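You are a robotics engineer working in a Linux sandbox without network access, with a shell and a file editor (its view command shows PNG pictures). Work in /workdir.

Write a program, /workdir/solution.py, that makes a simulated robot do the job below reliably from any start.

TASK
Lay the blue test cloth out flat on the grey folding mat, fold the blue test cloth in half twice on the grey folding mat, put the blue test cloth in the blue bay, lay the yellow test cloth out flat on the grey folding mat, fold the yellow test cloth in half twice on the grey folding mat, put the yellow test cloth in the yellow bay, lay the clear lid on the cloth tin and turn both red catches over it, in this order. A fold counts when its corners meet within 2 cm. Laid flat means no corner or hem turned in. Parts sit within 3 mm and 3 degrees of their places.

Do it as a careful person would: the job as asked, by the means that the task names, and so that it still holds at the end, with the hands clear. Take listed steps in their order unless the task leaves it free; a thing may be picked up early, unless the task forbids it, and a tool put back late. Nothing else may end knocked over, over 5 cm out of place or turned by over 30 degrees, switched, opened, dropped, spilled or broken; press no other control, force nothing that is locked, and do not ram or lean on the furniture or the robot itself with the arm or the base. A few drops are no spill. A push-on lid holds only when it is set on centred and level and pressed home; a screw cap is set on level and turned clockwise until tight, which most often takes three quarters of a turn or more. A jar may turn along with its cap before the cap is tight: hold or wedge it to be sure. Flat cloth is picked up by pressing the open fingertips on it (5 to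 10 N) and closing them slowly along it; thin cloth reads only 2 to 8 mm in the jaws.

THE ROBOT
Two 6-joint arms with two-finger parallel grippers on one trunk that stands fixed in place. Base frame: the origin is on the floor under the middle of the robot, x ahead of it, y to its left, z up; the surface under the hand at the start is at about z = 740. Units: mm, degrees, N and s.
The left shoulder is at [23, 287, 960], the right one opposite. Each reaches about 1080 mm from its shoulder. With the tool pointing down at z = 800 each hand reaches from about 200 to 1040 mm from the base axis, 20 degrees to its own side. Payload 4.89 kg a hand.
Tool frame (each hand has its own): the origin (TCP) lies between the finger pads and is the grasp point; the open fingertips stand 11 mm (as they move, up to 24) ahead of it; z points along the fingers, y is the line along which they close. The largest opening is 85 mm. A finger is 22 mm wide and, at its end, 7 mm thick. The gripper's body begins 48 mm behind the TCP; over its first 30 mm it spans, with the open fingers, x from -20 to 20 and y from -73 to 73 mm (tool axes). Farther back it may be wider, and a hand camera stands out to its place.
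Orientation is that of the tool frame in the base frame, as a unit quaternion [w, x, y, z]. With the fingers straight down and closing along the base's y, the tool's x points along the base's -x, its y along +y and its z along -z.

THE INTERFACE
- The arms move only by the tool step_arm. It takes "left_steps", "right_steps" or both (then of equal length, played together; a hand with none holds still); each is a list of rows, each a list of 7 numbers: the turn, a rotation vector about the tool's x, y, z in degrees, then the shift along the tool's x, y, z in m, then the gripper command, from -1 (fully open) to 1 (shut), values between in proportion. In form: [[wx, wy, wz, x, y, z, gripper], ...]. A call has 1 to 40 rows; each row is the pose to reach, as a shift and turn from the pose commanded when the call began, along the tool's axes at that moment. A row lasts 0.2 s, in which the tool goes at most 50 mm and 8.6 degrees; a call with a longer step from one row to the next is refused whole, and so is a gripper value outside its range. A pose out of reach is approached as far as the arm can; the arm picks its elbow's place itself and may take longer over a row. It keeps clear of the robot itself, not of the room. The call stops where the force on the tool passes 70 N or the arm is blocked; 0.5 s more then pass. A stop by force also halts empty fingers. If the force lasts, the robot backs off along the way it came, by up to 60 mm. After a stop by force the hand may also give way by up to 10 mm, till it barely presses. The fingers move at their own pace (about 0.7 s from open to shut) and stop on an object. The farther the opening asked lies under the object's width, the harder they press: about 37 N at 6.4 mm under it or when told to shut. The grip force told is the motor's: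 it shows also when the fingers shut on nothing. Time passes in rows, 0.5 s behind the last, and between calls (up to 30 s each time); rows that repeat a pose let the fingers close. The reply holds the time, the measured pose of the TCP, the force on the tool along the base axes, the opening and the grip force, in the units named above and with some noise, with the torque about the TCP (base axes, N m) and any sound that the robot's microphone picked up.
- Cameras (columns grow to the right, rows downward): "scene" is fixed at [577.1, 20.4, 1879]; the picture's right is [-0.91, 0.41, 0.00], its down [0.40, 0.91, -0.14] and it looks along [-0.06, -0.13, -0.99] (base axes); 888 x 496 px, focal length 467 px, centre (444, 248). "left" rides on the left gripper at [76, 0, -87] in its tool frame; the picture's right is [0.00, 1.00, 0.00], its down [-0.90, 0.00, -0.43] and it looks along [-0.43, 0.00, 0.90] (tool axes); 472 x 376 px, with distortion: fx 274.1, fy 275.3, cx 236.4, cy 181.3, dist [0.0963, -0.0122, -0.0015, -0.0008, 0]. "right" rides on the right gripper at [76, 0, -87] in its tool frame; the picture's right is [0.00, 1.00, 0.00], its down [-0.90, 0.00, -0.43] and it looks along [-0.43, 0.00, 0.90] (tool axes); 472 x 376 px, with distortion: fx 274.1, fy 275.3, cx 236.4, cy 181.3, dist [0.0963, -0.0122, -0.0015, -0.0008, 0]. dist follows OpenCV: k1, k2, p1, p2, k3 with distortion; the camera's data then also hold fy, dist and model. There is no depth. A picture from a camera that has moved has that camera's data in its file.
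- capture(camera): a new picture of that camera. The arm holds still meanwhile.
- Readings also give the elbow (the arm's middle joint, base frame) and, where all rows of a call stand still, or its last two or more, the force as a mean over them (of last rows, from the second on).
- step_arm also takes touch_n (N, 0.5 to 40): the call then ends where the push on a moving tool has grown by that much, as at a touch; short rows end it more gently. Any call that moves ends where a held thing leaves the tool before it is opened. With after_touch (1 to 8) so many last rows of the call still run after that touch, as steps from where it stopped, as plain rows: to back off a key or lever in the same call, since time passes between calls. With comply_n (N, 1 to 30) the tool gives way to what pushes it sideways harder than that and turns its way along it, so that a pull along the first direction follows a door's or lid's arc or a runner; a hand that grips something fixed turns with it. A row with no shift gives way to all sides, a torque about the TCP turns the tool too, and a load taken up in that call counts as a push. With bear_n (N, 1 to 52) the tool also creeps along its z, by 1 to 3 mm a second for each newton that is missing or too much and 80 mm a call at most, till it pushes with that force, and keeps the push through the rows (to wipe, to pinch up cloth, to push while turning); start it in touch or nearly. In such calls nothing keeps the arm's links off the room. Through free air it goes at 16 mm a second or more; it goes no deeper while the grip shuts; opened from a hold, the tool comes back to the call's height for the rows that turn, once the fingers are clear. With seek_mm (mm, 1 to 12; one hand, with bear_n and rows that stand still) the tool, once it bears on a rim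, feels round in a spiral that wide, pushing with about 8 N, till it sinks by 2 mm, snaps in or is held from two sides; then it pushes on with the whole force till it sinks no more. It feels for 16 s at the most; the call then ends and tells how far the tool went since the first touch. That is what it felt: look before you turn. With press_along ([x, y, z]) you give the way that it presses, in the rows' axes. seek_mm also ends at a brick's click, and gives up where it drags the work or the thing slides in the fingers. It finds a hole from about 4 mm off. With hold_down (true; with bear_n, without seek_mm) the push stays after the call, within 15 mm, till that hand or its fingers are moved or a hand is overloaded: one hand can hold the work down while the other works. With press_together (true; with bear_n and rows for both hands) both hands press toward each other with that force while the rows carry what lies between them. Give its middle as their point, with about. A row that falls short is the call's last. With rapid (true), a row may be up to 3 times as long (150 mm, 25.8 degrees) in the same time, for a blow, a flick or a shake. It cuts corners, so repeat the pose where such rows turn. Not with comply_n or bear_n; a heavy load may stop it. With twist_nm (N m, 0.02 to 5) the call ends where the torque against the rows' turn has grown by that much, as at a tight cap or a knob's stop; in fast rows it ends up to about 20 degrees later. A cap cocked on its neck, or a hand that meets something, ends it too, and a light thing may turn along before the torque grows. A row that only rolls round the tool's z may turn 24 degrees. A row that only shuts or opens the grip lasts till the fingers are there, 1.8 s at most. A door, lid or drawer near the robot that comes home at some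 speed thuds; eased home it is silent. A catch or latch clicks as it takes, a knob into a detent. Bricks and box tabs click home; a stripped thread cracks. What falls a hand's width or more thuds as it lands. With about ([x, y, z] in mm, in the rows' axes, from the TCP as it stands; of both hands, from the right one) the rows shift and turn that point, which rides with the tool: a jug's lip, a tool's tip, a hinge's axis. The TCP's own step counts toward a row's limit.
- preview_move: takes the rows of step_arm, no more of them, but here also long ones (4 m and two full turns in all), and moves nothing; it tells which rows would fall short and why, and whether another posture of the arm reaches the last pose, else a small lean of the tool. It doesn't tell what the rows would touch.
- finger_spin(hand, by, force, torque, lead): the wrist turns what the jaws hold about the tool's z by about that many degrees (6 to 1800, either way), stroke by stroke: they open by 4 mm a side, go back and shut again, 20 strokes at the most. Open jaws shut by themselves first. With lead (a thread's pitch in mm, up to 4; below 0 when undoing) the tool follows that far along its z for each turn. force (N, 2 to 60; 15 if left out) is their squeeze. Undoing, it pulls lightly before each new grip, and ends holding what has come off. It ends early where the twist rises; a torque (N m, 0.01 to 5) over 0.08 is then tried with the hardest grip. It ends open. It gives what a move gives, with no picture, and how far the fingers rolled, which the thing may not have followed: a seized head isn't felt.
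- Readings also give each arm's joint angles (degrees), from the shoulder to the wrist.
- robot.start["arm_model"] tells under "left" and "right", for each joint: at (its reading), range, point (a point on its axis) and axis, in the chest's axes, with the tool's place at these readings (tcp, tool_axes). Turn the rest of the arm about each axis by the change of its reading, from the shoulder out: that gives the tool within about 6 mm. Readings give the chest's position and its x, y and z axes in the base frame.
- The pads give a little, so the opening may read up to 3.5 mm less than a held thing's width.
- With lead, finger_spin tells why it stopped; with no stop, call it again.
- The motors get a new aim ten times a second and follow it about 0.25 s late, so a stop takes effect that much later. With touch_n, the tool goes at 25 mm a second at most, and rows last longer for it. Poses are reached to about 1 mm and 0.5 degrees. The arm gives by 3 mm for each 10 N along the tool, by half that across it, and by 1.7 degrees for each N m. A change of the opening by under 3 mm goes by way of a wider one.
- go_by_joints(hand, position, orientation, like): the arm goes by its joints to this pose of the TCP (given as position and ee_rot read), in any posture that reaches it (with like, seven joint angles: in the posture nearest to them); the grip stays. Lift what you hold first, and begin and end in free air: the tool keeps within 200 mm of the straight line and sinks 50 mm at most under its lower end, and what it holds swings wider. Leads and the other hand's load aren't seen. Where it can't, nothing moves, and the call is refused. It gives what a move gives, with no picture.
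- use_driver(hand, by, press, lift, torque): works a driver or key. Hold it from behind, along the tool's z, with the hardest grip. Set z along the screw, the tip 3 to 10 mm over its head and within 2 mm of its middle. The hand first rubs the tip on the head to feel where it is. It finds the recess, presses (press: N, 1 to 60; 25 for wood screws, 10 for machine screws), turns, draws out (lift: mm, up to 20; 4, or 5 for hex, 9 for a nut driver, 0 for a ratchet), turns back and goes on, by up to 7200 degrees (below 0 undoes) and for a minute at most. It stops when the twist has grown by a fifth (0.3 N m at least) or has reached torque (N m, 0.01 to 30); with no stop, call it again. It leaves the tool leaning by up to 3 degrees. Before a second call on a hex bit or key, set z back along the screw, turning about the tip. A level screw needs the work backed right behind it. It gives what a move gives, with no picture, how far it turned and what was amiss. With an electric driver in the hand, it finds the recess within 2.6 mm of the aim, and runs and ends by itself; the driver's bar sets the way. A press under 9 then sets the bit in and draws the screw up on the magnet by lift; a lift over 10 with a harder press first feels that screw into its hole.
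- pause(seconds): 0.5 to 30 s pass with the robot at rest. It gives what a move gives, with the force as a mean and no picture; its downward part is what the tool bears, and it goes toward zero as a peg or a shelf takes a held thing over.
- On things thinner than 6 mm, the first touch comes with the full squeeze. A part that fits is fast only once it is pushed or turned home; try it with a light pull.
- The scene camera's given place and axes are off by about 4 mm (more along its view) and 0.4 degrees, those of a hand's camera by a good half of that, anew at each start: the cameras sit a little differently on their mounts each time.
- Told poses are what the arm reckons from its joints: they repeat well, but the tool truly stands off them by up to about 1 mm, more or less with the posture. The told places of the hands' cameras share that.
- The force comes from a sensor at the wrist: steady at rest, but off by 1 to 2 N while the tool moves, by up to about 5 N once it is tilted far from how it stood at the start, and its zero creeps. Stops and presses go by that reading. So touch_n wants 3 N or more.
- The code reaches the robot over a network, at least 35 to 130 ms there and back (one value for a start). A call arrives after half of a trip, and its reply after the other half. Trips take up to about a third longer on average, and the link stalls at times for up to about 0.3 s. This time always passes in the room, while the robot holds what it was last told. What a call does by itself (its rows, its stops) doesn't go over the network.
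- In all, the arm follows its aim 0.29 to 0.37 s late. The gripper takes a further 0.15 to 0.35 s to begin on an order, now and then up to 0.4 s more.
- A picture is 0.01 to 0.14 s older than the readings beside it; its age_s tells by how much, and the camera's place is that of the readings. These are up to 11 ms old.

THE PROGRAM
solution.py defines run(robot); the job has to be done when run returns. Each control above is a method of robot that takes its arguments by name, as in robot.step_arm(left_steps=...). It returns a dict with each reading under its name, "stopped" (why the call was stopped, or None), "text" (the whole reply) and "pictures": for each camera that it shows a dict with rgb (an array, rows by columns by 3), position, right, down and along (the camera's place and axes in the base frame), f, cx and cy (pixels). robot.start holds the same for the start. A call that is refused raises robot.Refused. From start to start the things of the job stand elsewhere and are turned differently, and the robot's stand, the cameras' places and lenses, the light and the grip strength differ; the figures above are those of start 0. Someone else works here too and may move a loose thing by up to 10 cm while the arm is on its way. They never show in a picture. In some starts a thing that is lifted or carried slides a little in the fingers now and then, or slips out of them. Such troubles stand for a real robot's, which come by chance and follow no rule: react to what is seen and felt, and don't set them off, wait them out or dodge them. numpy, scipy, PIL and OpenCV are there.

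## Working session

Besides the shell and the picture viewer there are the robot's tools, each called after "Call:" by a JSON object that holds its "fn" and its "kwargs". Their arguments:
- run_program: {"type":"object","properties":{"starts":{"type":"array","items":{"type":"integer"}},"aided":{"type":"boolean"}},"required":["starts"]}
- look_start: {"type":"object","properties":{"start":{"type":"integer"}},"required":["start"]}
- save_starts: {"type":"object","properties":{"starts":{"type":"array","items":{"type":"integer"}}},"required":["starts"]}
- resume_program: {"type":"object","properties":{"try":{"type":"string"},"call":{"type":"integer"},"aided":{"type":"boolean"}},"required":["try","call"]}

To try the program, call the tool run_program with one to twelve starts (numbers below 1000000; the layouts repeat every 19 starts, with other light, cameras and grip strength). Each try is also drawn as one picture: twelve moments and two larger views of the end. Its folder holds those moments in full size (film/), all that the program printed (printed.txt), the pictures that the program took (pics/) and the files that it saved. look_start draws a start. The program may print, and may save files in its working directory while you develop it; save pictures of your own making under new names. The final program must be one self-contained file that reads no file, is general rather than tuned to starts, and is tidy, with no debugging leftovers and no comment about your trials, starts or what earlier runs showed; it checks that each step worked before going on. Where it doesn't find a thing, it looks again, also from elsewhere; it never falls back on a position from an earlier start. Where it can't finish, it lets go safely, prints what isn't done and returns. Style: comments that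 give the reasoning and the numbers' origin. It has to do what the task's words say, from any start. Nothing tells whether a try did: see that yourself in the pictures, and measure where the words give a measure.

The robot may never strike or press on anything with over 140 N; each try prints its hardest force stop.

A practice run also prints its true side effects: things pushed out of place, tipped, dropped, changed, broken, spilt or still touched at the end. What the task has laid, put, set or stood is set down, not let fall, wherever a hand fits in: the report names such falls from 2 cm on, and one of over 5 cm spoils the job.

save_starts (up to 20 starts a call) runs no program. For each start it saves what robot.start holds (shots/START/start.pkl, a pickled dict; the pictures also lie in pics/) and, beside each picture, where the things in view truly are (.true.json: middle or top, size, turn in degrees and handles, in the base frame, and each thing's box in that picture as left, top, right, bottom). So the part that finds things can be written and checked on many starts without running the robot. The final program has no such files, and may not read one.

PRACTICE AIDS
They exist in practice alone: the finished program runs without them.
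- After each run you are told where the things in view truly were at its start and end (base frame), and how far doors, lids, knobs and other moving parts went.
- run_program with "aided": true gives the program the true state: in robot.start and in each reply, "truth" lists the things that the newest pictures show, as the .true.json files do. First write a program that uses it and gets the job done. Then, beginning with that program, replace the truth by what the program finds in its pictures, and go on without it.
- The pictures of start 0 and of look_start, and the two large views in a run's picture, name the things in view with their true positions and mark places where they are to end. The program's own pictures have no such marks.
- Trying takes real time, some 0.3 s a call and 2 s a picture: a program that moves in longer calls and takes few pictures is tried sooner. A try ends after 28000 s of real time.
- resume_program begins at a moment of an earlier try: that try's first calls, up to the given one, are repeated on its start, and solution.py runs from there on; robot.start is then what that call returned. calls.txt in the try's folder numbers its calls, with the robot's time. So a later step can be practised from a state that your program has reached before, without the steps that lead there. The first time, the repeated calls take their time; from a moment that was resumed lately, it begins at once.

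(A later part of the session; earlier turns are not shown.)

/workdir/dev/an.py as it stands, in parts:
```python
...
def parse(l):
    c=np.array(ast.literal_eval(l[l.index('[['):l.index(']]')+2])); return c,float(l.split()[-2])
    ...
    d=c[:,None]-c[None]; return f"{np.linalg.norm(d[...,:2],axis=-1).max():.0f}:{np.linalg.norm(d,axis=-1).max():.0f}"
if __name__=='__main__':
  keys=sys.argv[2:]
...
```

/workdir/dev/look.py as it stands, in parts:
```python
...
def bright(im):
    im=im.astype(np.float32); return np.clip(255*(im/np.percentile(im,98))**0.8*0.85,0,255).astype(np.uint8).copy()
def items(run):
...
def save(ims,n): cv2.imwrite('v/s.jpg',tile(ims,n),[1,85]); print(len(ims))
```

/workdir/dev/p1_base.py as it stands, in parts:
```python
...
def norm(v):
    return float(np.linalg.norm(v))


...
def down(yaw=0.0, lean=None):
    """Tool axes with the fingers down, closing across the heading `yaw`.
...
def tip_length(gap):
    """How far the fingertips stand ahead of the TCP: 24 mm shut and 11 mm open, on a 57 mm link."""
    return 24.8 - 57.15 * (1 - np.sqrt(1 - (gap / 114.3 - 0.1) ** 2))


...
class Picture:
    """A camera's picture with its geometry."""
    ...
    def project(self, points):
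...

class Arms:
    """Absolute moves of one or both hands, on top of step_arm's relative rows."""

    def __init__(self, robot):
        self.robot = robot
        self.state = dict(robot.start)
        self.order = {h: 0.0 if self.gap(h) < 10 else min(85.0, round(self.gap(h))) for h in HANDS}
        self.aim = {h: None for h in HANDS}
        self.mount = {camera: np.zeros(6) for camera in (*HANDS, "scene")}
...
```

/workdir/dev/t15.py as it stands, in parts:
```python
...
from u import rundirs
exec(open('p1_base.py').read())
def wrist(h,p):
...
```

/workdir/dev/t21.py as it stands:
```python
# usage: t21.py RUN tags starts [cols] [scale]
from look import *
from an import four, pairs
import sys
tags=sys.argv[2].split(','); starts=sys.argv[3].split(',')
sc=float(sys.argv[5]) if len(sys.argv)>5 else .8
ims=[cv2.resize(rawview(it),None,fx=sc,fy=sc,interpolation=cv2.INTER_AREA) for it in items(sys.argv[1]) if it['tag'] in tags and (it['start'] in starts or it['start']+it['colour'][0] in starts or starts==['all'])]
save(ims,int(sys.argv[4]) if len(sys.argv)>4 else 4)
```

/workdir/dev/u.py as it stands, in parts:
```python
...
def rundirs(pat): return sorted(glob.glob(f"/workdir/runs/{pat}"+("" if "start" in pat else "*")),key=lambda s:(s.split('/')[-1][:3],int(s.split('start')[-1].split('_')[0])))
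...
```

```bash
cd /workdir/dev; cat look.py; cat > t24.py <<'E'
# corner offsets per layer through fold 2
import sys,numpy as np
from u import rundirs
from an import parse
np.set_printoptions(linewidth=200,suppress=True)
for d in rundirs(sys.argv[1]):
    seq=[]
    for l in open(d+'/log.txt'):
        w=l.split()
        if l.startswith('TRUE'): seq.append((w[1],w[2],parse(l)[0]))
        if l.startswith('KW'): seq.append(('KW',None,dict(x.split('=') for x in w[1:])))
    order=None
    for tag,col,c in seq:
        if tag=='KW': kw=c; continue
        if tag=='fold1':
            # near pair, far pair; lower z first
            i=np.argsort(c[:,0]); near=sorted(i[:2],key=lambda k:c[k,2]); far=sorted(i[2:],key=lambda k:c[k,2])
            order=near+far
            print(d.split('start')[1],col,'margin',kw['margin'],'stow',kw['stow'], 'press1',kw['press1'])
        if order is not None and tag in('fold1','hover','rock','hang','fold2','bay'):
            q=c[order]
            if tag in('fold1','hover','rock'):
                print('   ',tag.ljust(6),'near top-bot',np.round(q[1]-q[0]),'far top-bot',np.round(q[3]-q[2]), 'z',np.round(q[:,2]-742))
            else:
                print('   ',tag.ljust(6),*[np.round(np.r_[q[k,:2]-q[:,:2].mean(0),q[k,2]-742]) for k in range(4)])
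        if tag=='it0': order=None
E
python3 t24.py 053
```

```text
# usage: look.py RUN tagregex [half] [s] [cols] : the capture just before each TRUE line that matches
from u import *
from an import parse
import sys,re,os
def bright(im):
    im=im.astype(np.float32); return np.clip(255*(im/np.percentile(im,98))**0.8*0.85,0,255).astype(np.uint8).copy()
def items(run):
    for d in rundirs(run):
        cs={c['n']:c for c in caps(d)}; n=None; choice=''
        for l in open(d+'/log.txt'):
            m=re.match(r'\[(\d+) .*capture',l)
            if m: n=int(m.group(1))
            if l.startswith('CHOICE'): choice=l
            if l.startswith('TRUE') and n in cs:
                w=l.split(); c,op=parse(l)
                yield dict(start=d.split('start')[1],n=n,tag=w[1],colour=w[2],c=c,op=op,cap=cs[n],choice=choice,dir=d)
def view(it,half=170,s=1.2,label=''):
    return bright(clothview(it['cap'],it['colour'],half=half,s=s,label=f"{it['start']}{it['colour'][0]} {it['n']} {it['tag']} {it['op']} "+label))
def rawview(it): 
    im=bright(it['cap']['pic']['rgb'][:,:,::-1]); cv2.putText(im,f"{it['start']}{it['colour'][0]} {it['n']} {it['tag']}",(4,14),0,.5,(0,0,255),1)
    for k,p in enumerate(project(it['cap']['pic'],it['c'])): cv2.circle(im,tuple(map(int,p)),2,(0,0,255),-1); cv2.putText(im,str(k),tuple(map(int,p)),0,.4,(255,255,255))
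    return im
def save(ims,n): cv2.imwrite('v/s.jpg',tile(ims,n),[1,85]); print(len(ims))
0 blue margin 7 stow drag press1 1
    fold1  near top-bot [3. 2. 1.] far top-bot [2. 1. 4.] z [2. 3. 5. 9.]
    hover  near top-bot [3. 1. 2.] far top-bot [2. 1. 4.] z [1. 3. 5. 9.]
    rock   near top-bot [4. 1. 2.] far top-bot [1. 1. 1.] z [1. 3. 7. 8.]
    hang   [-7.  1.  4.] [-7. -0. 10.] [4. 2. 2.] [ 9. -2.  8.]
    fold2  [ 4. -2.  2.] [-6. -2.  1.] [4. 3. 5.] [-1.  0. 11.]
    bay    [5. 0. 9.] [-6.  2.  4.] [ 5. -2.  9.] [-5. -0. 13.]
0 yellow margin 10 stow hang press1 0
    fold1  near top-bot [  8. -13.   1.] far top-bot [ 18. -10.   0.] z [1. 2. 1. 1.]
    hover  near top-bot [  8. -13.   1.] far top-bot [ 18. -10.   0.] z [1. 2. 1. 1.]
    rock   near top-bot [  4. -14.   1.] far top-bot [17. -7.  0.] z [1. 2. 1. 1.]
    hang   [-14. -22.   6.] [-18.   3.  11.] [28. 14. 53.] [ 6.  5. 13.]
    fold2  [-26. -18.   4.] [-13.   8.  15.] [46.  6.  1.] [-8.  3.  1.]
    bay    [10.  8.  3.] [-29. -11.  18.] [50. 17. 10.] [-31. -14.   4.]
1 blue margin 10 stow drag press1 1
    fold1  near top-bot [-1.  2.  8.] far top-bot [ 0. -7.  9.] z [ 1.  9.  7. 16.]
    hover  near top-bot [-1.  2.  8.] far top-bot [ 0. -7.  9.] z [ 1.  9.  7. 16.]
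    rock   near top-bot [1. 1. 8.] far top-bot [-3. -9.  9.] z [ 1.  9.  7. 16.]
    hang   [-53. -33.   1.] [12. 17.  4.] [-9. 24.  1.] [50. -7.  3.]
    fold2  [-29. -35.   1.] [-21.  45.  15.] [23. 17.  8.] [ 27. -27.  26.]
    bay    [ 37. -27.   9.] [-55.  30.   3.] [26. 10. 23.] [ -7. -12.  25.]
1 yellow margin 7 stow drag press1 0
    fold1  near top-bot [3. 0. 1.] far top-bot [ 1. -4.  0.] z [1. 2. 6. 6.]
    hover  near top-bot [3. 0. 1.] far top-bot [ 1. -4.  0.] z [1. 2. 6. 6.]
    rock   near top-bot [5. 0. 1.] far top-bot [ 0. -4.  1.] z [1. 2. 8. 9.]
    hang   [ 6. -3. 11.] [-34.  28.  11.] [ 42. -45.  13.] [-14.  19.   9.]
    fold2  [-16.  -1.   1.] [-6. 27.  2.] [ 24. -46.   1.] [-2. 19.  7.]
    bay    [-10.  10.   1.] [28. -2.  8.] [-52.  -8.   1.] [34.  0.  1.]
2 blue margin 7 stow hang press1 1
    fold1  near top-bot [ 11. -12.   7.] far top-bot [-5. -4.  1.] z [ 4. 11.  1.  2.]
    hover  near top-bot [ 11. -12.   6.] far top-bot [-5. -4.  1.] z [ 5. 11.  1.  2.]
    rock   near top-bot [ 10. -12.   6.] far top-bot [-6. -6.  1.] z [ 5. 11.  1.  2.]
    hang   [-6.  4. 14.] [-8. -3. 16.] [2. 7. 9.] [12. -8. 25.]
    fold2  [-5.  5. 16.] [ 1. -0. 13.] [-3.  5.  1.] [ 6. -9.  1.]
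    bay    [4. 4. 8.] [-6. -5. 10.] [-7. -7.  3.] [9. 8. 6.]
2 yellow margin 7 stow drag press1 0
    fold1  near top-bot [ 1. -2.  8.] far top-bot [ 5. -2.  0.] z [1. 9. 1. 1.]
    hover  near top-bot [ 1. -2.  8.] far top-bot [ 5. -2.  0.] z [1. 9. 1. 1.]
    rock   near top-bot [ 2. -2.  7.] far top-bot [ 3. -3.  0.] z [1. 8. 1. 1.]
    hang   [4. 0. 5.] [-16.  -3.   7.] [8. 8. 8.] [ 3. -6. 10.]
    fold2  [-4.  5.  1.] [-3. -0. 10.] [3. 2. 1.] [ 3. -6.  1.]
    bay    [-9. -6.  3.] [-6. -8. 13.] [6. 5. 5.] [8. 8. 4.]
3 blue margin 10 stow hang press1 1
    fold1  near top-bot [ 15. 254.   0.] far top-bot [ 17. 229.   0.] z [1. 1. 1. 1.]
3 blue margin 10 stow hang press1 1
    fold1  near top-bot [ 4. -8.  1.] far top-bot [7. 5. 0.] z [2. 3. 5. 5.]
    hover  near top-bot [ 4. -8.  1.] far top-bot [7. 5. 0.] z [2. 3. 5. 5.]
    rock   near top-bot [  6. -10.   0.] far top-bot [4. 4. 0.] z [3. 3. 5. 5.]
    hang   [-12.  11.   8.] [-14.  -6.  21.] [12. -1.  7.] [13. -3.  9.]
    fold2  [-5. 10.  7.] [ 7. -8.  6.] [-3. -4.  1.] [2. 2. 1.]
    bay    [-13.   8.  27.] [-2. -2. 21.] [-8. -6. 14.] [24.  0. 18.]
9 blue margin 10 stow hang press1 1
    fold1  near top-bot [ 3. -1.  1.] far top-bot [-2.  1. 10.] z [ 1.  2.  1. 11.]
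    hover  near top-bot [ 3. -1.  1.] far top-bot [-2.  1.  9.] z [ 1.  2.  1. 10.]
    rock   near top-bot [ 8. -2.  1.] far top-bot [-5.  1.  8.] z [1. 2. 1. 9.]
    hang   [-7.  7.  4.] [-4. -4. 10.] [-1.  3.  5.] [13. -6. 10.]
    fold2  [-2.  9.  5.] [0. 1. 6.] [-3.  2.  4.] [  4. -12.   1.]
    bay    [-16.  -5.   8.] [9. 4. 6.] [-17. -13.   7.] [25. 14. 12.]
9 yellow margin 10 stow drag press1 1
    fold1  near top-bot [ 3. -4.  7.] far top-bot [-6. -3. 11.] z [ 1.  8.  1. 12.]
    hover  near top-bot [ 3. -4.  7.] far top-bot [-6. -3. 11.] z [ 1.  8.  1. 12.]
    rock   near top-bot [ 6. -6.  8.] far top-bot [-7. -4. 10.] z [ 2. 10.  1. 11.]
    hang   [-8.  7. 11.] [-9. -6. 18.] [-6.  0.  9.] [24. -1. 16.]
    fold2  [-4.  8.  9.] [ 2. -6. 13.] [-5.  4.  8.] [ 7. -5.  1.]
    bay    [-4.  1. 11.] [ 2. -6. 15.] [-2.  3. 11.] [5. 3. 3.]
11 blue margin 10 stow drag press1 0
    fold1  near top-bot [-2. -4.  9.] far top-bot [-4. -1.  1.] z [ 4. 13.  1.  2.]
    hover  near top-bot [-2. -4.  9.] far top-bot [-4. -1.  1.] z [ 4. 13.  1.  2.]
    rock   near top-bot [-1. -6.  7.] far top-bot [-6. -2.  1.] z [ 5. 12.  1.  2.]
    hang   [-2. 10.  6.] [-18.  -9.  13.] [11.  6.  6.] [10. -8. 14.]
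    fold2  [2. 8. 1.] [ -4. -11.   0.] [3. 7. 1.] [-0. -5.  4.]
    bay    [6. 0. 3.] [-12.   8.   3.] [ 6. -2.  3.] [ 0. -7.  6.]
```

```bash
cd /workdir/dev; cat t23.py; grep -n "HEM\|TRUE hover\|TRUE drag\|TRUE rock\|GRIP" /workdir/runs/053*start0/log.txt | cut -c1-100 | head -40; ls /workdir/runs/053*start0/ /workdir/runs/053*start0/pics | head -30
```

```text
from look import *
import ast
from scipy.spatial.transform import Rotation
ims=[]
for it in items(sys.argv[1]):
    if it['tag']!='rock': continue
    c=it['cap']; st=c['state']; p=np.array(st['left_position']); w,x,y,z=st['left_ee_rot']; R=Rotation.from_quat([x,y,z,w]).as_matrix()
    g=st['left_finger_gap']; L=24.8-57.15*(1-np.sqrt(1-(g/114.3-.1)**2))
    m=[l for l in open(it['dir']+'/log.txt') if l.startswith('MOUNT')][0]; m=np.array(ast.literal_eval(re.findall(r'\[[^\]]*\]',m)[1]))
    pic=dict(c['pic']); told=np.array([pic['right'],pic['down'],pic['along']],float)
    pic['position']=np.array(pic['position'])+m[:3]@told; pic['right'],pic['down'],pic['along']=Rotation.from_rotvec(m[3:],degrees=True).as_matrix()@told
    E=[p+R@np.array([11,s*(g/2+d),L]) for s in (-1,1) for d in (0,7)]
    im=cv2.resize(bright(c['pic']['rgb'][:,:,::-1])[185:255,166:306],None,fx=3,fy=3,interpolation=cv2.INTER_CUBIC)
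    for q in project(pic,np.array(E)): cv2.circle(im,(int((q[0]-166+.5)*3),int((q[1]-185+.5)*3)),2,(0,0,255),-1)
    for d in range(-12,13,4):
        P=np.mean(E,0); P[2]=744; out=R[:,0].copy(); out[2]=0; out/=np.linalg.norm(out)
        q=project(pic,P+d*out); cv2.line(im,(int((q[0]-166)*3)-(14 if d==0 else 6),int((q[1]-185+.5)*3)),(int((q[0]-166)*3)+6,int((q[1]-185+.5)*3)),(255,255,255))
    cv2.putText(im,f"{it['start']}{it['colour'][0]} z={np.mean(E,0)[2]-742:.1f} F={st['left_ft_force'][2]}",(4,14),0,.5,(0,0,255),1); ims.append(im)
save(ims,4)
30:GRIP 2.3 nip
44:GRIP 2.0 0.0 nip
58:GRIP 2.0 2.0 
75:GRIP 0.0 2.3 nip
89:GRIP 2.3 1.6 
114:GRIP 2.0 0.0 nip
131:GRIP 2.0 2.0 
157:GRIP 2.0 2.0 
171:HEM [0.5, 1.0, 0.0, -0.5]
172:TRUE hover blue [[399.0, -32.0, 745.0], [396.0, -33.0, 743.0], [668.0, -33.0, 747.0], [670.0, -3
178:HEM [0.5, 1.0, 1.5, 1.0]
179:TRUE drag blue [[399.0, -32.0, 744.0], [396.0, -32.0, 743.0], [668.0, -33.0, 749.0], [669.0, -32
182:HEM [0.5, 1.0, 1.5, 1.0]
183:TRUE drag blue [[400.0, -32.0, 745.0], [396.0, -33.0, 743.0], [668.0, -33.0, 749.0], [669.0, -32
186:TRUE rock blue [[400.0, -32.0, 745.0], [396.0, -33.0, 743.0], [668.0, -33.0, 749.0], [669.0, -32
191:GRIP 5.6 1.6 edge 4.1
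207:GRIP 2.0
226:GRIP 2.0 nip
240:GRIP 0.0 2.9 nip
253:GRIP 2.9 2.0 
273:GRIP 0.0 0.0 nip
289:GRIP 1.6 2.0 
314:GRIP 1.6 0.0 nip
328:GRIP 2.9 1.6 
352:GRIP 2.0 2.0 
361:HEM [0.5, 0.0, -0.5, -0.5]
362:TRUE hover yellow [[393.0, -36.0, 743.0], [401.0, -49.0, 744.0], [672.0, -42.0, 743.0], [654.0, 
368:HEM [3.0, 1.5, 1.5, 2.0]
369:TRUE drag yellow [[396.0, -35.0, 743.0], [401.0, -49.0, 744.0], [672.0, -42.0, 743.0], [655.0, -
372:HEM [3.0, 1.5, 1.5, 2.0]
373:TRUE drag yellow [[397.0, -35.0, 743.0], [401.0, -49.0, 745.0], [672.0, -42.0, 743.0], [655.0, -
376:TRUE rock yellow [[397.0, -35.0, 743.0], [401.0, -49.0, 744.0], [672.0, -42.0, 743.0], [655.0, -
381:GRIP 2.0 8.5 edge 6.2
400:GRIP 2.0
/workdir/runs/053_start0/:
calls.txt
caps.pkl
film
film.png
log.txt
pics
printed.txt
solution.py

/workdir/runs/053_start0/pics:
000_left.json
000_left.png
000_right.json
000_right.png
000_scene.json
000_scene.png
002_right.json
002_right.png
004_right.json
004_right.png
007_right.json
007_right.png
009_right.json
009_right.png
012_left.json
012_left.png
014_left.json
014_left.png
018_right.json
```

```bash
cd /workdir/dev; cat > t25.py <<'E'
from look import *
ims=[]
seen=set()
for it in items(sys.argv[1]):
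    if it['tag'] not in ('hover','drag','rock'): continue
    key=(it['start'],it['colour'],it['tag'])
    if key in seen: continue
    seen.add(key)
    if it['start']+it['colour'][0] not in sys.argv[2].split(','): continue
    c=it['cap']
    im=cv2.resize(bright(c['pic']['rgb'][:,:,::-1])[150:290,126:346],None,fx=2.2,fy=2.2,interpolation=cv2.INTER_CUBIC)
    cv2.putText(im,f"{it['start']}{it['colour'][0]} {it['tag']}",(4,14),0,.5,(0,0,255),1); ims.append(im)
save(ims,3)
E
python3 t25.py 053 0b,1y,2y,9b,11b
```

```text
15
```

View /workdir/dev/v/s.jpg

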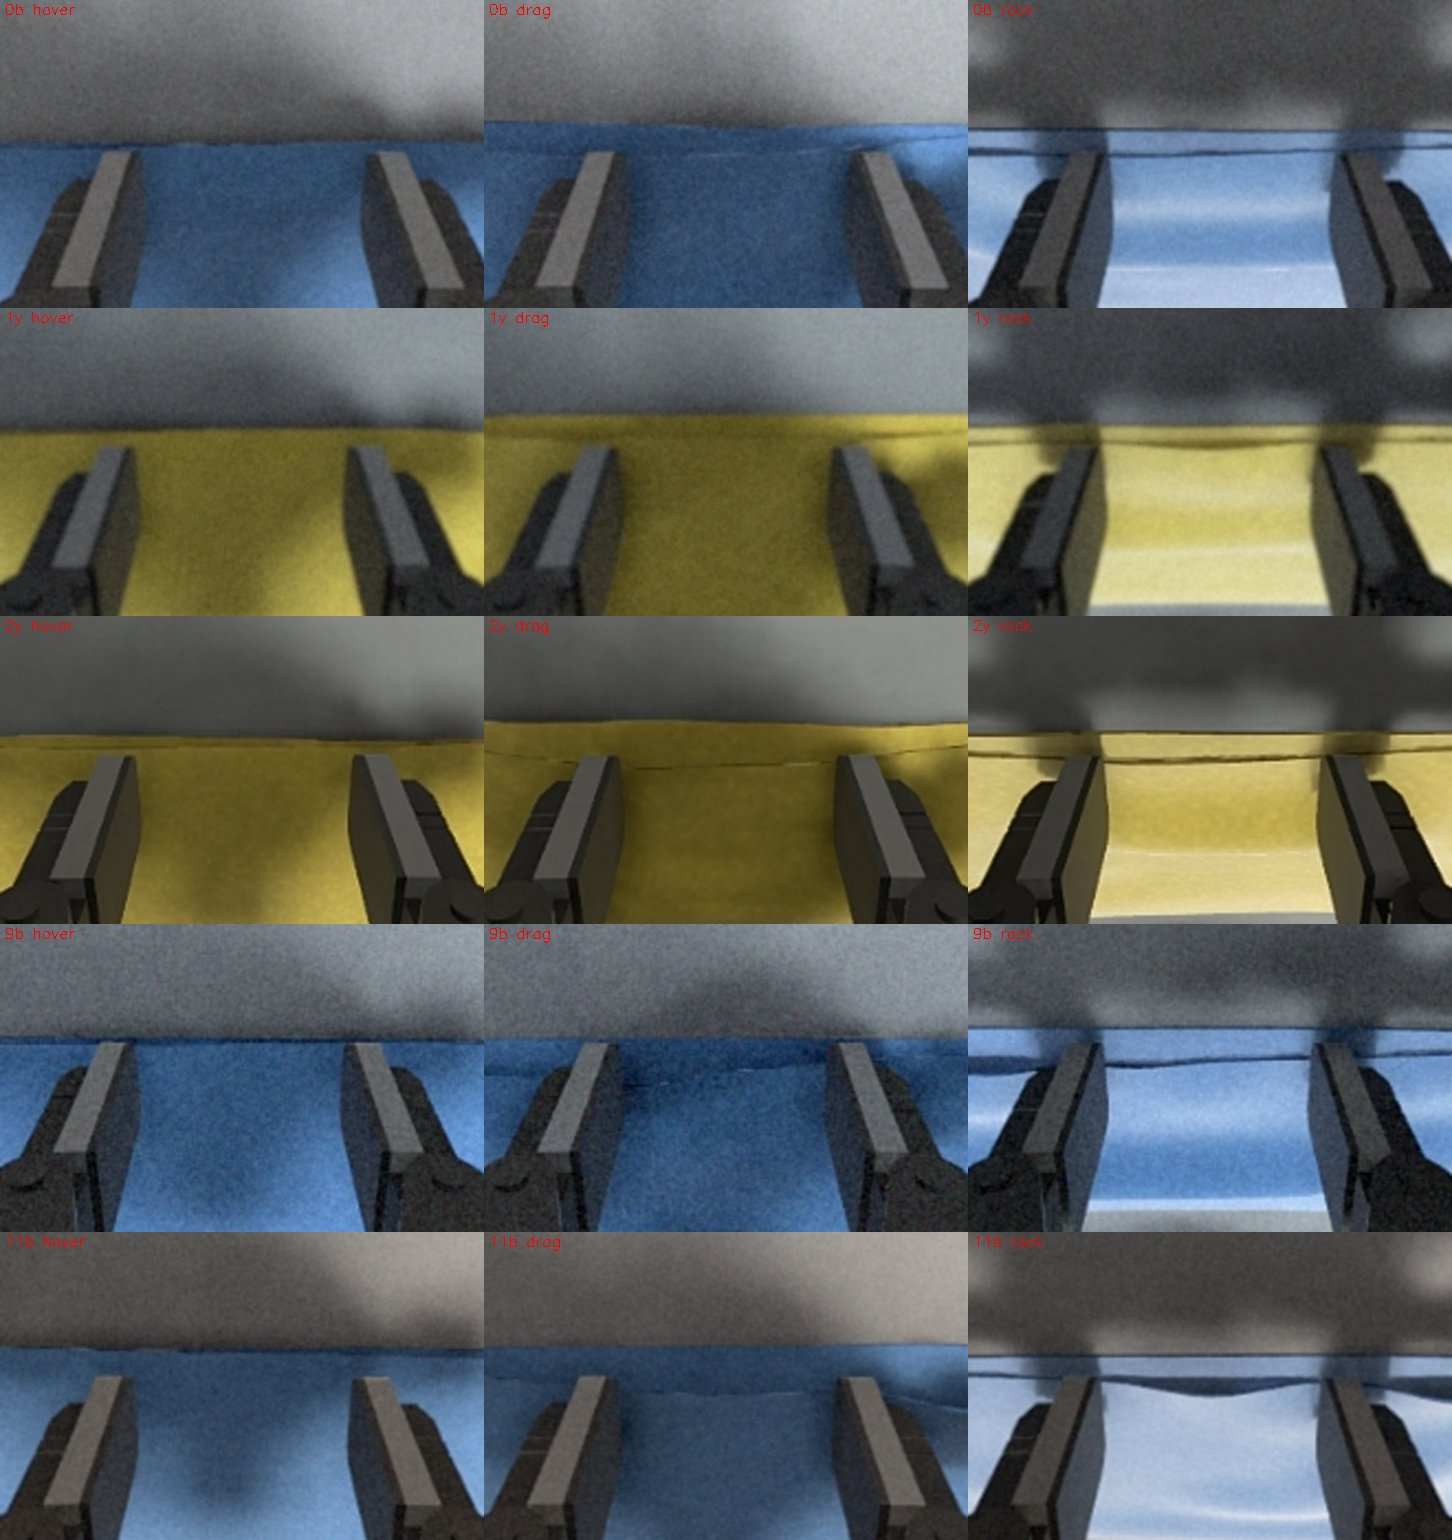

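```bash
cd /workdir/dev; cat > t23.py <<'E'
from look import *
import ast
from scipy.spatial.transform import Rotation
exec(open('p1_base.py').read().split('class Arms')[0].replace('def at','def at'))
def tool_before(d,n,hand='left'):
    last=None
    for l in open(d+'/log.txt'):
        m=re.match(r'\[(\d+) ',l)
        if m and int(m.group(1))>=n: break
        mm=re.search(hand[0]+r':(\[[^\]]*\]) F(\[[^\]]*\]) T\[[^\]]*\] g([\d.]+)',l)
        if mm: last=np.array(ast.literal_eval(mm.group(1))),ast.literal_eval(mm.group(2)),float(mm.group(3))
    return last
def mounts(d):
    m=[l for l in open(d+'/log.txt') if l.startswith('MOUNT')][0]; m=re.findall(r'\[[^\]]*\]',m)
    return dict(left=np.array(ast.literal_eval(m[0])),right=np.array(ast.literal_eval(m[1])))
if __name__=='__main__':
  ims=[]
  for it in items(sys.argv[1]):
    if it['tag']!=sys.argv[2]: continue
    c=it['cap']; p,F,g=tool_before(it['dir'],it['n'])
    j=json.load(open(it['dir']+'/pics/000_left.json'))
    # start pose has tool axes = down()
    told0=np.array([j['right'],j['down'],j['along']]); told=np.array([c['pic'][k] for k in('right','down','along')])
    R=told.T@told0@down()
    L=tip_length(g)
    pic=Picture(c['pic'],mounts(it['dir'])['left'])
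    E=np.array([p+R@np.array([11,s*(g/2+d),L]) for s in (-1,1) for d in (0,7)])
    q=pic.project(E); u0,v0=int(q[:,0].mean())-75,int(q[:,1].mean())-30
    im=cv2.resize(bright(c['pic']['rgb'][:,:,::-1])[v0:v0+60,u0:u0+150],None,fx=3.2,fy=3.2,interpolation=cv2.INTER_CUBIC)
    for k in q: cv2.circle(im,(int((k[0]-u0+.5)*3.2),int((k[1]-v0+.5)*3.2)),2,(0,0,255),-1)
    for d in range(-12,13,4):
        P=np.mean(E,0); P[2]=743; out=R[:,0].copy(); out[2]=0; out/=np.linalg.norm(out)
        k=pic.project(P+d*out); x,y=int((k[0]-u0)*3.2),int((k[1]-v0+.5)*3.2); cv2.line(im,(x-(24 if d==0 else 6),y),(x+6,y),(255,0,255))
    cv2.putText(im,f"{it['start']}{it['colour'][0]} z={np.mean(E,0)[2]-742:.1f} F={F[2]} cam{np.round(R.T@(np.array(c['pic']['position'])-p),1)}",(4,14),0,.5,(0,0,255),1); ims.append(im)
  save(ims,3)
E
python3 t23.py 053 rock
```

```text
10
```

View /workdir/dev/v/s.jpg

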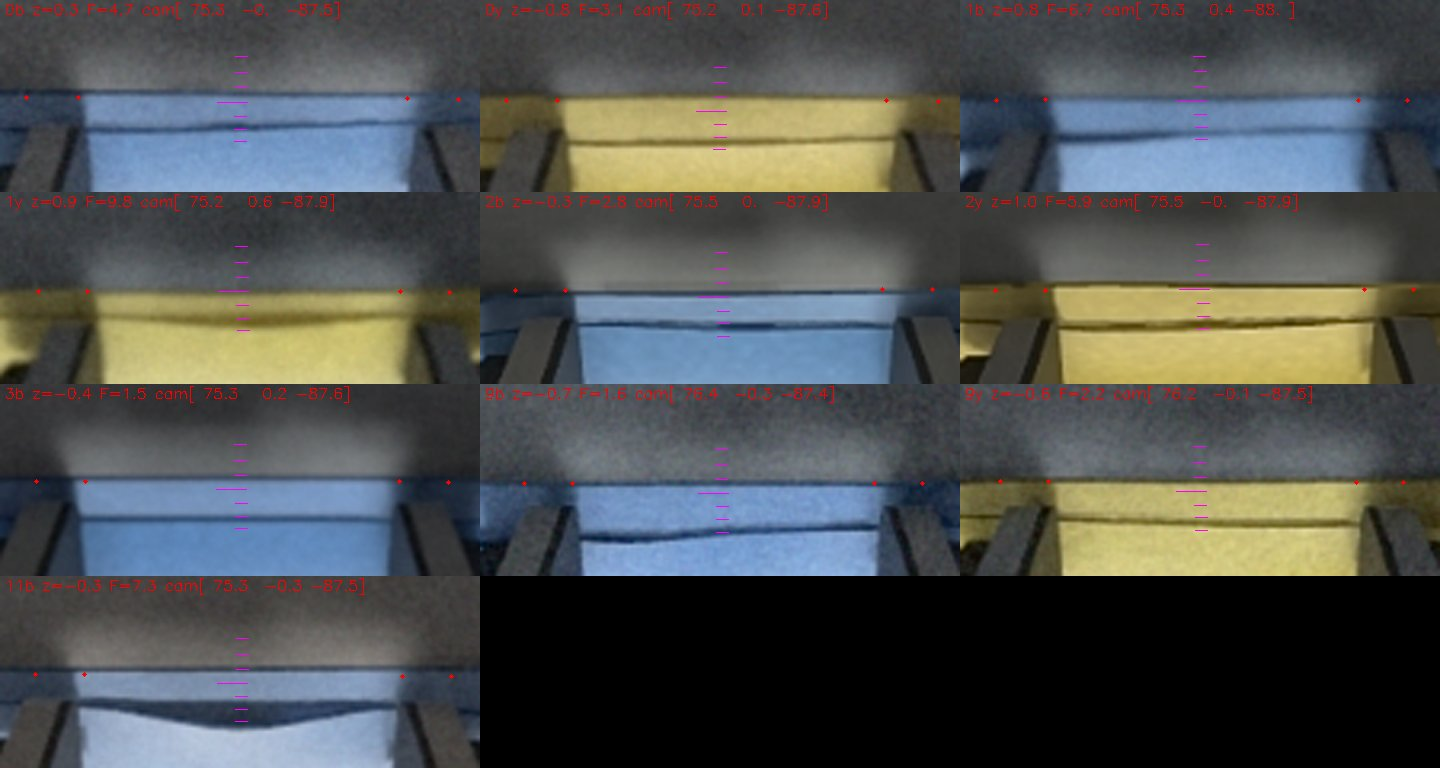

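```bash
cd /workdir/dev; cat > t26.py <<'E'
from t23 import *
ims=[]
for it in items('053_start2'):
    if it['tag'] not in('rock','hang') or it['colour']!='blue': continue
    c=it['cap']; p,F,g=tool_before(it['dir'],it['n'])
    j=json.load(open(it['dir']+'/pics/000_left.json'))
    told0=np.array([j['right'],j['down'],j['along']]); told=np.array([c['pic'][k] for k in('right','down','along')])
    R=told.T@told0@down(); L=tip_length(g); pic=Picture(c['pic'],mounts(it['dir'])['left'])
    im=cv2.resize(bright(c['pic']['rgb'][:,:,::-1])[130:376,110:360],None,fx=3,fy=3,interpolation=cv2.INTER_CUBIC)
    for x,col in((11,(0,0,255)),(-11,(0,255,0))):
      for z in (L,L-5,L-10,L-20,L-30,L-37.5):
        for s in(-1,1):
          for d in (0,7) if x>0 else (0,):
            k=pic.project(p+R@np.array([x,s*(g/2+d),z])); cv2.circle(im,(int((k[0]-110+.5)*3),int((k[1]-130+.5)*3)),2,col,-1)
    print(g,L); ims.append(im)
save(ims,2)
E
python3 t26.py
```

```text
45.0 22.279536653718743
2.5 24.625312855657054
2
```

View /workdir/dev/v/s.jpg

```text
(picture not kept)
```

```bash
cd /workdir/dev; python3 an.py 053 margin; python3 an.py 050; python3 an.py 051
```

```text
0b n49 B>n!44 B>56 B>(slip)n!54 B>90 ~97 q27t-12>n!92 ~92 q27t0>97 ~100 
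     z[1, 1, 1, 6] F1 4:4/2:5 P 3:4/2:5 #e4 fold2 11:12 bay 12:13 margin=7
0y n40 B>(slip)n!40 B>66 h27t-12>(slip)n!60 B>93 ~98 q27t-12>n!88 q27t-12>91 ~96 
     z[1, 1, 4, 1] F1 15:15/21:21 #e6 fold2 76:76 press2 73:73 bay 87:87 margin=10
1b 61 B>99 
     z[2, 3, 9, 15] F1 2:8/7:11 P 2:8/7:11 (slip)#e4 fold2 87:87 press2 89:92 bay 108:108 margin=10
1y n59 B>n!56 B>96 ~100 
     z[1, 1, 1, 1] F1 3:3/4:4 e3 fold2 79:79 press2 78:78 (slip)bay 87:87 margin=7
2b n44 B>(slip)n52 B>(slip)n!48 B>95 ~100 
     z[1, 1, 1, 1] F1 16:18/6:6 P 16:17/6:6 e3 fold2 18:23 press2 17:22 bay 22:22 margin=7
2y n44 B>n#49 B>(slip)n!46 B>93 ~97 q27t0>(slip)n!94 ~97 
     z[13, 13, 1, 1] F1 2:8/5:5 e3 fold2 13:13 bay 22:23 margin=7
3b 41 B>64 B>97 ~99 q27t-12>97 ~98 q27t0>98 ~96 q27t-12>95 ~98 q27t0>98 ~98 (slip)!
     z[1, 1, 1, 1] F1 254:254/230:230 
     z[1, 1, 1, 1] F1 9:9/9:9 P 9:9/9:9 #e4 fold2 21:21 bay 38:39 margin=10
3y n40 B>n!36 B>56 h27t0>n70 h27t0>n!62 B>(slip)!61 B>(slip)n67 
5b n40 B>(slip)n!37 B>36 B>n37 B>n!37 B>56 B>n66 
7b n46 B>n(reach)(reach)50 B>n!47 B>!48 B>n53 B>n74 B>n!68 
8b n43 B>n57 B>(stop)n!53 B>75 B>(stop)n!74 B>92 ~98 q27t0>(slip)n!87 
9b 54 B>85 h27t-12>95 ~96 q27t0>94 ~100 
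     z[1, 2, 1, 12] F1 3:3/2:10 P 3:3/2:9 e10 fold2 22:22 bay 50:50 margin=10
9y 39 B>98 
     z[14, 6, 1, 17] F1 5:9/7:13 P 5:9/7:13 e4 fold2 17:19 press2 16:18 bay 10:15 margin=10
11b n50 B>n!47 h27t0>44 B>n80 h27t0>(slip)n!73 h27t0>95 ~99 
     z[1, 5, 1, 16] F1 4:10/4:4 #e4 fold2 20:20 bay 21:21 margin=10
11y n47 B>n38 B>n65 B>n80 B>n!75 B>79 B>n(slip)64 
12b n38 B>n41 B>n!37 B>60 B>n(reach)(reach)(reach)(reach)(reach)(reach)(slip)(reach)52 B>n!49 B>#(reach)(reach)(reach)(reach)(reach)(reach)(slip)58 
14b n51 B>(slip)n!47 B>78 B>n81 h27t0>n73 B>n49 B>n44 
16b n!33 41 B>n!38 B>38 B>n!36 B>(slip)49 h27t0>n57 
0b 61 B>97 ~99 
     z[5, 2, 10, 12] F1 7:8/23:37 fold2 8:12 #bay 27:29 
2b 38 B>!37 B>49 B>57 B>95 ~98 
     z[1, 11, 1, 1] F1 12:12/6:6 fold2 15:16 bay 28:28 
3b 36 B>70 B>90 ~88 q27t-12>97 ~100 
     z[14, 1, 4, 1] F1 4:10/6:6 fold2 29:29 !bay 23:23 
4b 61 B>(slip)38 h27t-12>49 B>60 h27t0>65 (reach)(reach)
     z[6, 1, 1, 1] F1 234:234/94:94 (reach)
     z[6, 1, 1, 1] F1 234:234/94:94 (slip)!fold2 215:215 bay 227:227 
5b 50 B>56 B>99 
     z[5, 10, 1, 10] F1 4:7/24:24 fold2 21:22 bay 12:12 
7b 47 B>89 ~94 q27t0>96 ~100 
     z[1, 1, 1, 20] F1 9:10/5:16 !fold2 75:76 bay 70:76 
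9b 34 B>(slip)!35 B>51 h27t-12>97 ~98 
     z[1, 1, 1, 1] F1 7:7/4:5 fold2 13:13 bay 8:8 
11b 56 B>92 ~98 q27t-12>94 ~100 
     z[3, 1, 4, 20] F1 3:10/16:17 #fold2 17:18 bay 19:21 
14b 55 B>96 ~100 
     z[1, 1, 11, 11] F1 3:3/25:31 fold2 31:31 bay 16:19 
15b 45 B>90 ~98 q27t0>100 
     z[1, 1, 1, 7] F1 3:3/8:10 (slip)!fold2 67:68 bay 63:63 
16b 48 B>66 B>92 ~95 q27t0>97 ~99 
     z[1, 9, 1, 8] F1 2:4/14:17 fold2 20:23 bay 26:30 
18b 51 h27t0>66 B>!64 B>95 ~99 q27t-12>96 ~99 
     z[2, 1, 2, 12] F1 4:4/12:17 fold2 30:30 bay 38:40 Traceback (most recent call last):
  File "/workdir/dev/an.py", line 23, in <module>
    elif w[1]=='fold1': s+=f"\n     z{[int(z-742) for z in last[:,2]]} F1 {pairs(c)} "
                                                           ^^^^
NameError: name 'last' is not defined. Did you mean: 'ast'?
```

```bash
cd /workdir/dev; grep -n "def stow" -A48 p4_old.py | cut -c1-220; grep -n "def fold_again" -A100 p4_050.py | cut -c1-220; ls /workdir/runs | sed 's/_.*//' | uniq -c | tr '\n' ' '
```

```text
348:    def stow(self, packet, bay):
349-        """Take all four layers by the middle of their open side and draw them in over the tin's near wall."""
350-        arms = self.arms
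351-        quad = packet.quad()
352-        quad = np.roll(quad, -OPT['side4'], 0)
353-        rim, inward = quad[:2].mean(0), left_of(unit(quad[1] - quad[0]))
354-        size = norm(quad[2:].mean(0) - rim)
355-        grip = plough(rim, inward, OPT['step4'], OPT['bite4']).facing(90 * OPT['side4'] - 90)
356-        out = way(bay.yaw - 90)
357-
358-        def pose(place, z, yaw, lean=0, step=None, gap=0):
359-            return tips(at(place, z), down(yaw, out * lean), gap, step)
360-
361-        held = self.take({"right": grip}, OPT['force4'])
362-        if not held:
363-            arms.move({"right": [pose(grip.end, MAT_Z + 16, grip.yaw, 0, 15)]})
364-            self.release(["right"], -inward)
365-            return False
366-        hang = size - OPT['bite4']
367-        end = bay.centre + out * (size / 2 - OPT['bite4'] + 4)
368-        lean = OPT['lean4']
369-        arms.move({"right": [pose(grip.end + 50 * inward, 765 + hang, grip.yaw, 0, 25), pose(bay.centre - 125 * out, 768 + hang, bay.yaw, 0, 30), (),
370-                             pose(bay.centre - 20 * out, 812, bay.yaw, 0.7 * lean, 20), pose(end - 12 * out, 785, bay.yaw, lean, 15),
371-                             pose(end, 764, bay.yaw, lean, 12)]})
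372-        place = arms.pos("right")
373-        arms.move({"right": [(None, None, 26), (), (place + 30 * UP, None, None, 12), (place + at(-50 * out, 130),)]})
374-        return True
314:    def fold_again(self, strip):
315-        arms = self.arms
316-        quad = strip.quad()
317-        vertex, rim = quad[1:3].mean(0), (quad[0] + quad[3]) / 2
318-        inward = left_of(unit(quad[0] - quad[3]))
319-        lower, upper = pinch(rim, inward).facing(-90), pinch(vertex - 13 * inward, inward).facing(90)
320-        lower.lean, upper.lean = -4 * inward, -5 * inward
321-        grips = {"left": lower, "right": upper}
322-        arms.go("right", at(vertex + 60 * inward, 900), upper.axes(), 45)
323-        self.bear({"left": lower}, 5)
324-        arms.look("left"); tell(self.colour, 'borne')
325-
326-        def shifted(drag, lean):
327-            lower.start = lower.end = rim + drag * inward
328-            lower.lean = lean * inward
329-            return lower.pose(lower.wide, -lower.press, 5)
330-
331-        arms.move({"left": [shifted(OPT['drag2'], -4), ()]}, pressed=True)
332-        arms.look("left"); tell(self.colour, 'drag')
333-        rock = shifted(OPT['drag2'], 0)
334-        lower.press += 1.5
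335-        arms.move({"left": [rock, shifted(OPT['drag2'] - 1, OPT['lean2']), ()]}, pressed=True)
336-        self.bear({"right": upper}, 8)
337-        shares = [*np.linspace(1, 0, 7), 0, 0]
338-        arms.play({h: [g.pose(g.wide * now, -g.press * min(1, 0.3 + 4 * now))[:2] + (g.wide * then,) for now, then in zip(shares, shares[1:])]
339-                   for h, g in grips.items()}, pressed=True)
340-        middle, half = (lower.end + upper.end) / 2, norm(lower.end - upper.end) / 2
341-        onward = vec(self.sense, 0)
342-        goal = vec(self.mat.centre[0] + (40 if self.sense < 0 else 10), max(self.mat.centre[1] - 120, -250))
343-
344-        def pose(hand, place, z, yaw=90, tilt=0, step=None, gap=0):
345-            lean = -way(yaw) * (grips[hand].lean @ inward) - onward * tilt
346-            return tips(at(place + SIDE[hand] * half * way(yaw), MAT_Z + z), down(-SIDE[hand] * 90 + yaw - 90, lean), gap, step)
347-
348-        yaw, tilt = heading(-inward), OPT['tilt2']
349-        arms.move({h: [pose(h, middle, 70, yaw, 0, 20), ()] for h in HANDS}, pressed=True)
350-        dbg('GRIP', *[arms.gap(h) for h in grips]); arms.look("left"); tell(self.colour, 'z70')
351-        arms.move({h: [pose(h, middle, 148, yaw, 0, 20), pose(h, goal - 148 * onward, 148, 90, 0, 30), (), ()] for h in HANDS})
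352-        arms.look("left"); tell(self.colour, 'hang')
353-        arms.move({h: [pose(h, goal - 50 * onward, 32, 90, 0.8 * tilt, 25), pose(h, goal, 15, 90, tilt, 18)] for h in HANDS})
354-        self.release(HANDS, 0.5 * onward, 24)
355-        self.held = [goal + vec(0, -half), goal + vec(0, half)]
356-        return True
357-
358-    def stow(self, packet, bay):
359-        arms = self.arms
360-        onward = vec(self.sense, 0)
361-        spot = self.held[0] + vec(0, -OPT['out4'])
362-        grip = Grip(spot + 12 * onward, spot, 50, 90).facing(90)
363-        grip.lean = -onward * OPT['tilt4']
364-        arms.move({"right": [grip.pose(50, 80), grip.pose(50, 20), grip.pose(50, 2, 9), ()]})
365-        arms.look("right"); tell(self.colour, 'open4')
366-        shares = [*np.linspace(1, 0, 6), 0, 0]
367-        arms.play({"right": [grip.pose(50 * now, 2 + 2 * (1 - now))[:2] + (50 * then,) for now, then in zip(shares, shares[1:])]})
368-        dbg('GRIP', arms.gap("right")); arms.look("right"); tell(self.colour, 'shut4')
369-        diagonal = turn(UP, bay.yaw)[:2, :2] @ vec(self.sense, -1)
370-
371-        def pose(place, z, lean, step=25, gap=0):
372-            return tips(at(place, z), down(90 + bay.yaw, vec(0, -lean)), gap, step)
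373-
374-        entry, end = bay.centre - 92 * diagonal, bay.centre + diagonal * vec(62, 52)
375-        high = OPT['high4']
376-        arms.move({"right": [pose(spot + 0.15 * (entry - spot), MAT_Z + 0.6 * high, 10), pose(entry, MAT_Z + high, 20), ()]})
377-        arms.look("right"); tell(self.colour, 'entry')
378-        arms.move({"right": [pose(bay.centre - 10 * diagonal, MAT_Z + 0.5 * high + 30, 20), pose(end - 15 * diagonal, 778, 22, 18), pose(end, 760, 22, 12), ()]})
379-        place = arms.pos("right")
380-        arms.move({"right": [(None, None, 22), (), (place + 30 * UP, None, None, 12), (place + vec(0, 50, 130),)]})
381-        return True
      1 002       4 003       8 004       1 005       6 006      10 007      12 008      12 009       1 010       1 011       1 012       1 013       1 014       1 015       1 016       1 017       1 018       1 019       1 020       1 021       1 022       1 023       1 024       1 025       1 026       1 027       1 028       1 029       1 030       1 031       1 032       1 033       1 034       3 035       6 036       6 037       4 038       4 039      12 040      12 041       1 042       1 043       1 044       1 045       1 046       1 047       1 048       1 049      12 050       1 051      12 052      12 053 
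```

```bash
cd /workdir/dev; python3 t21.py 053 fold2,entry,bay 0b,2y,9y,11b 3 1.0
```

```text
12
```

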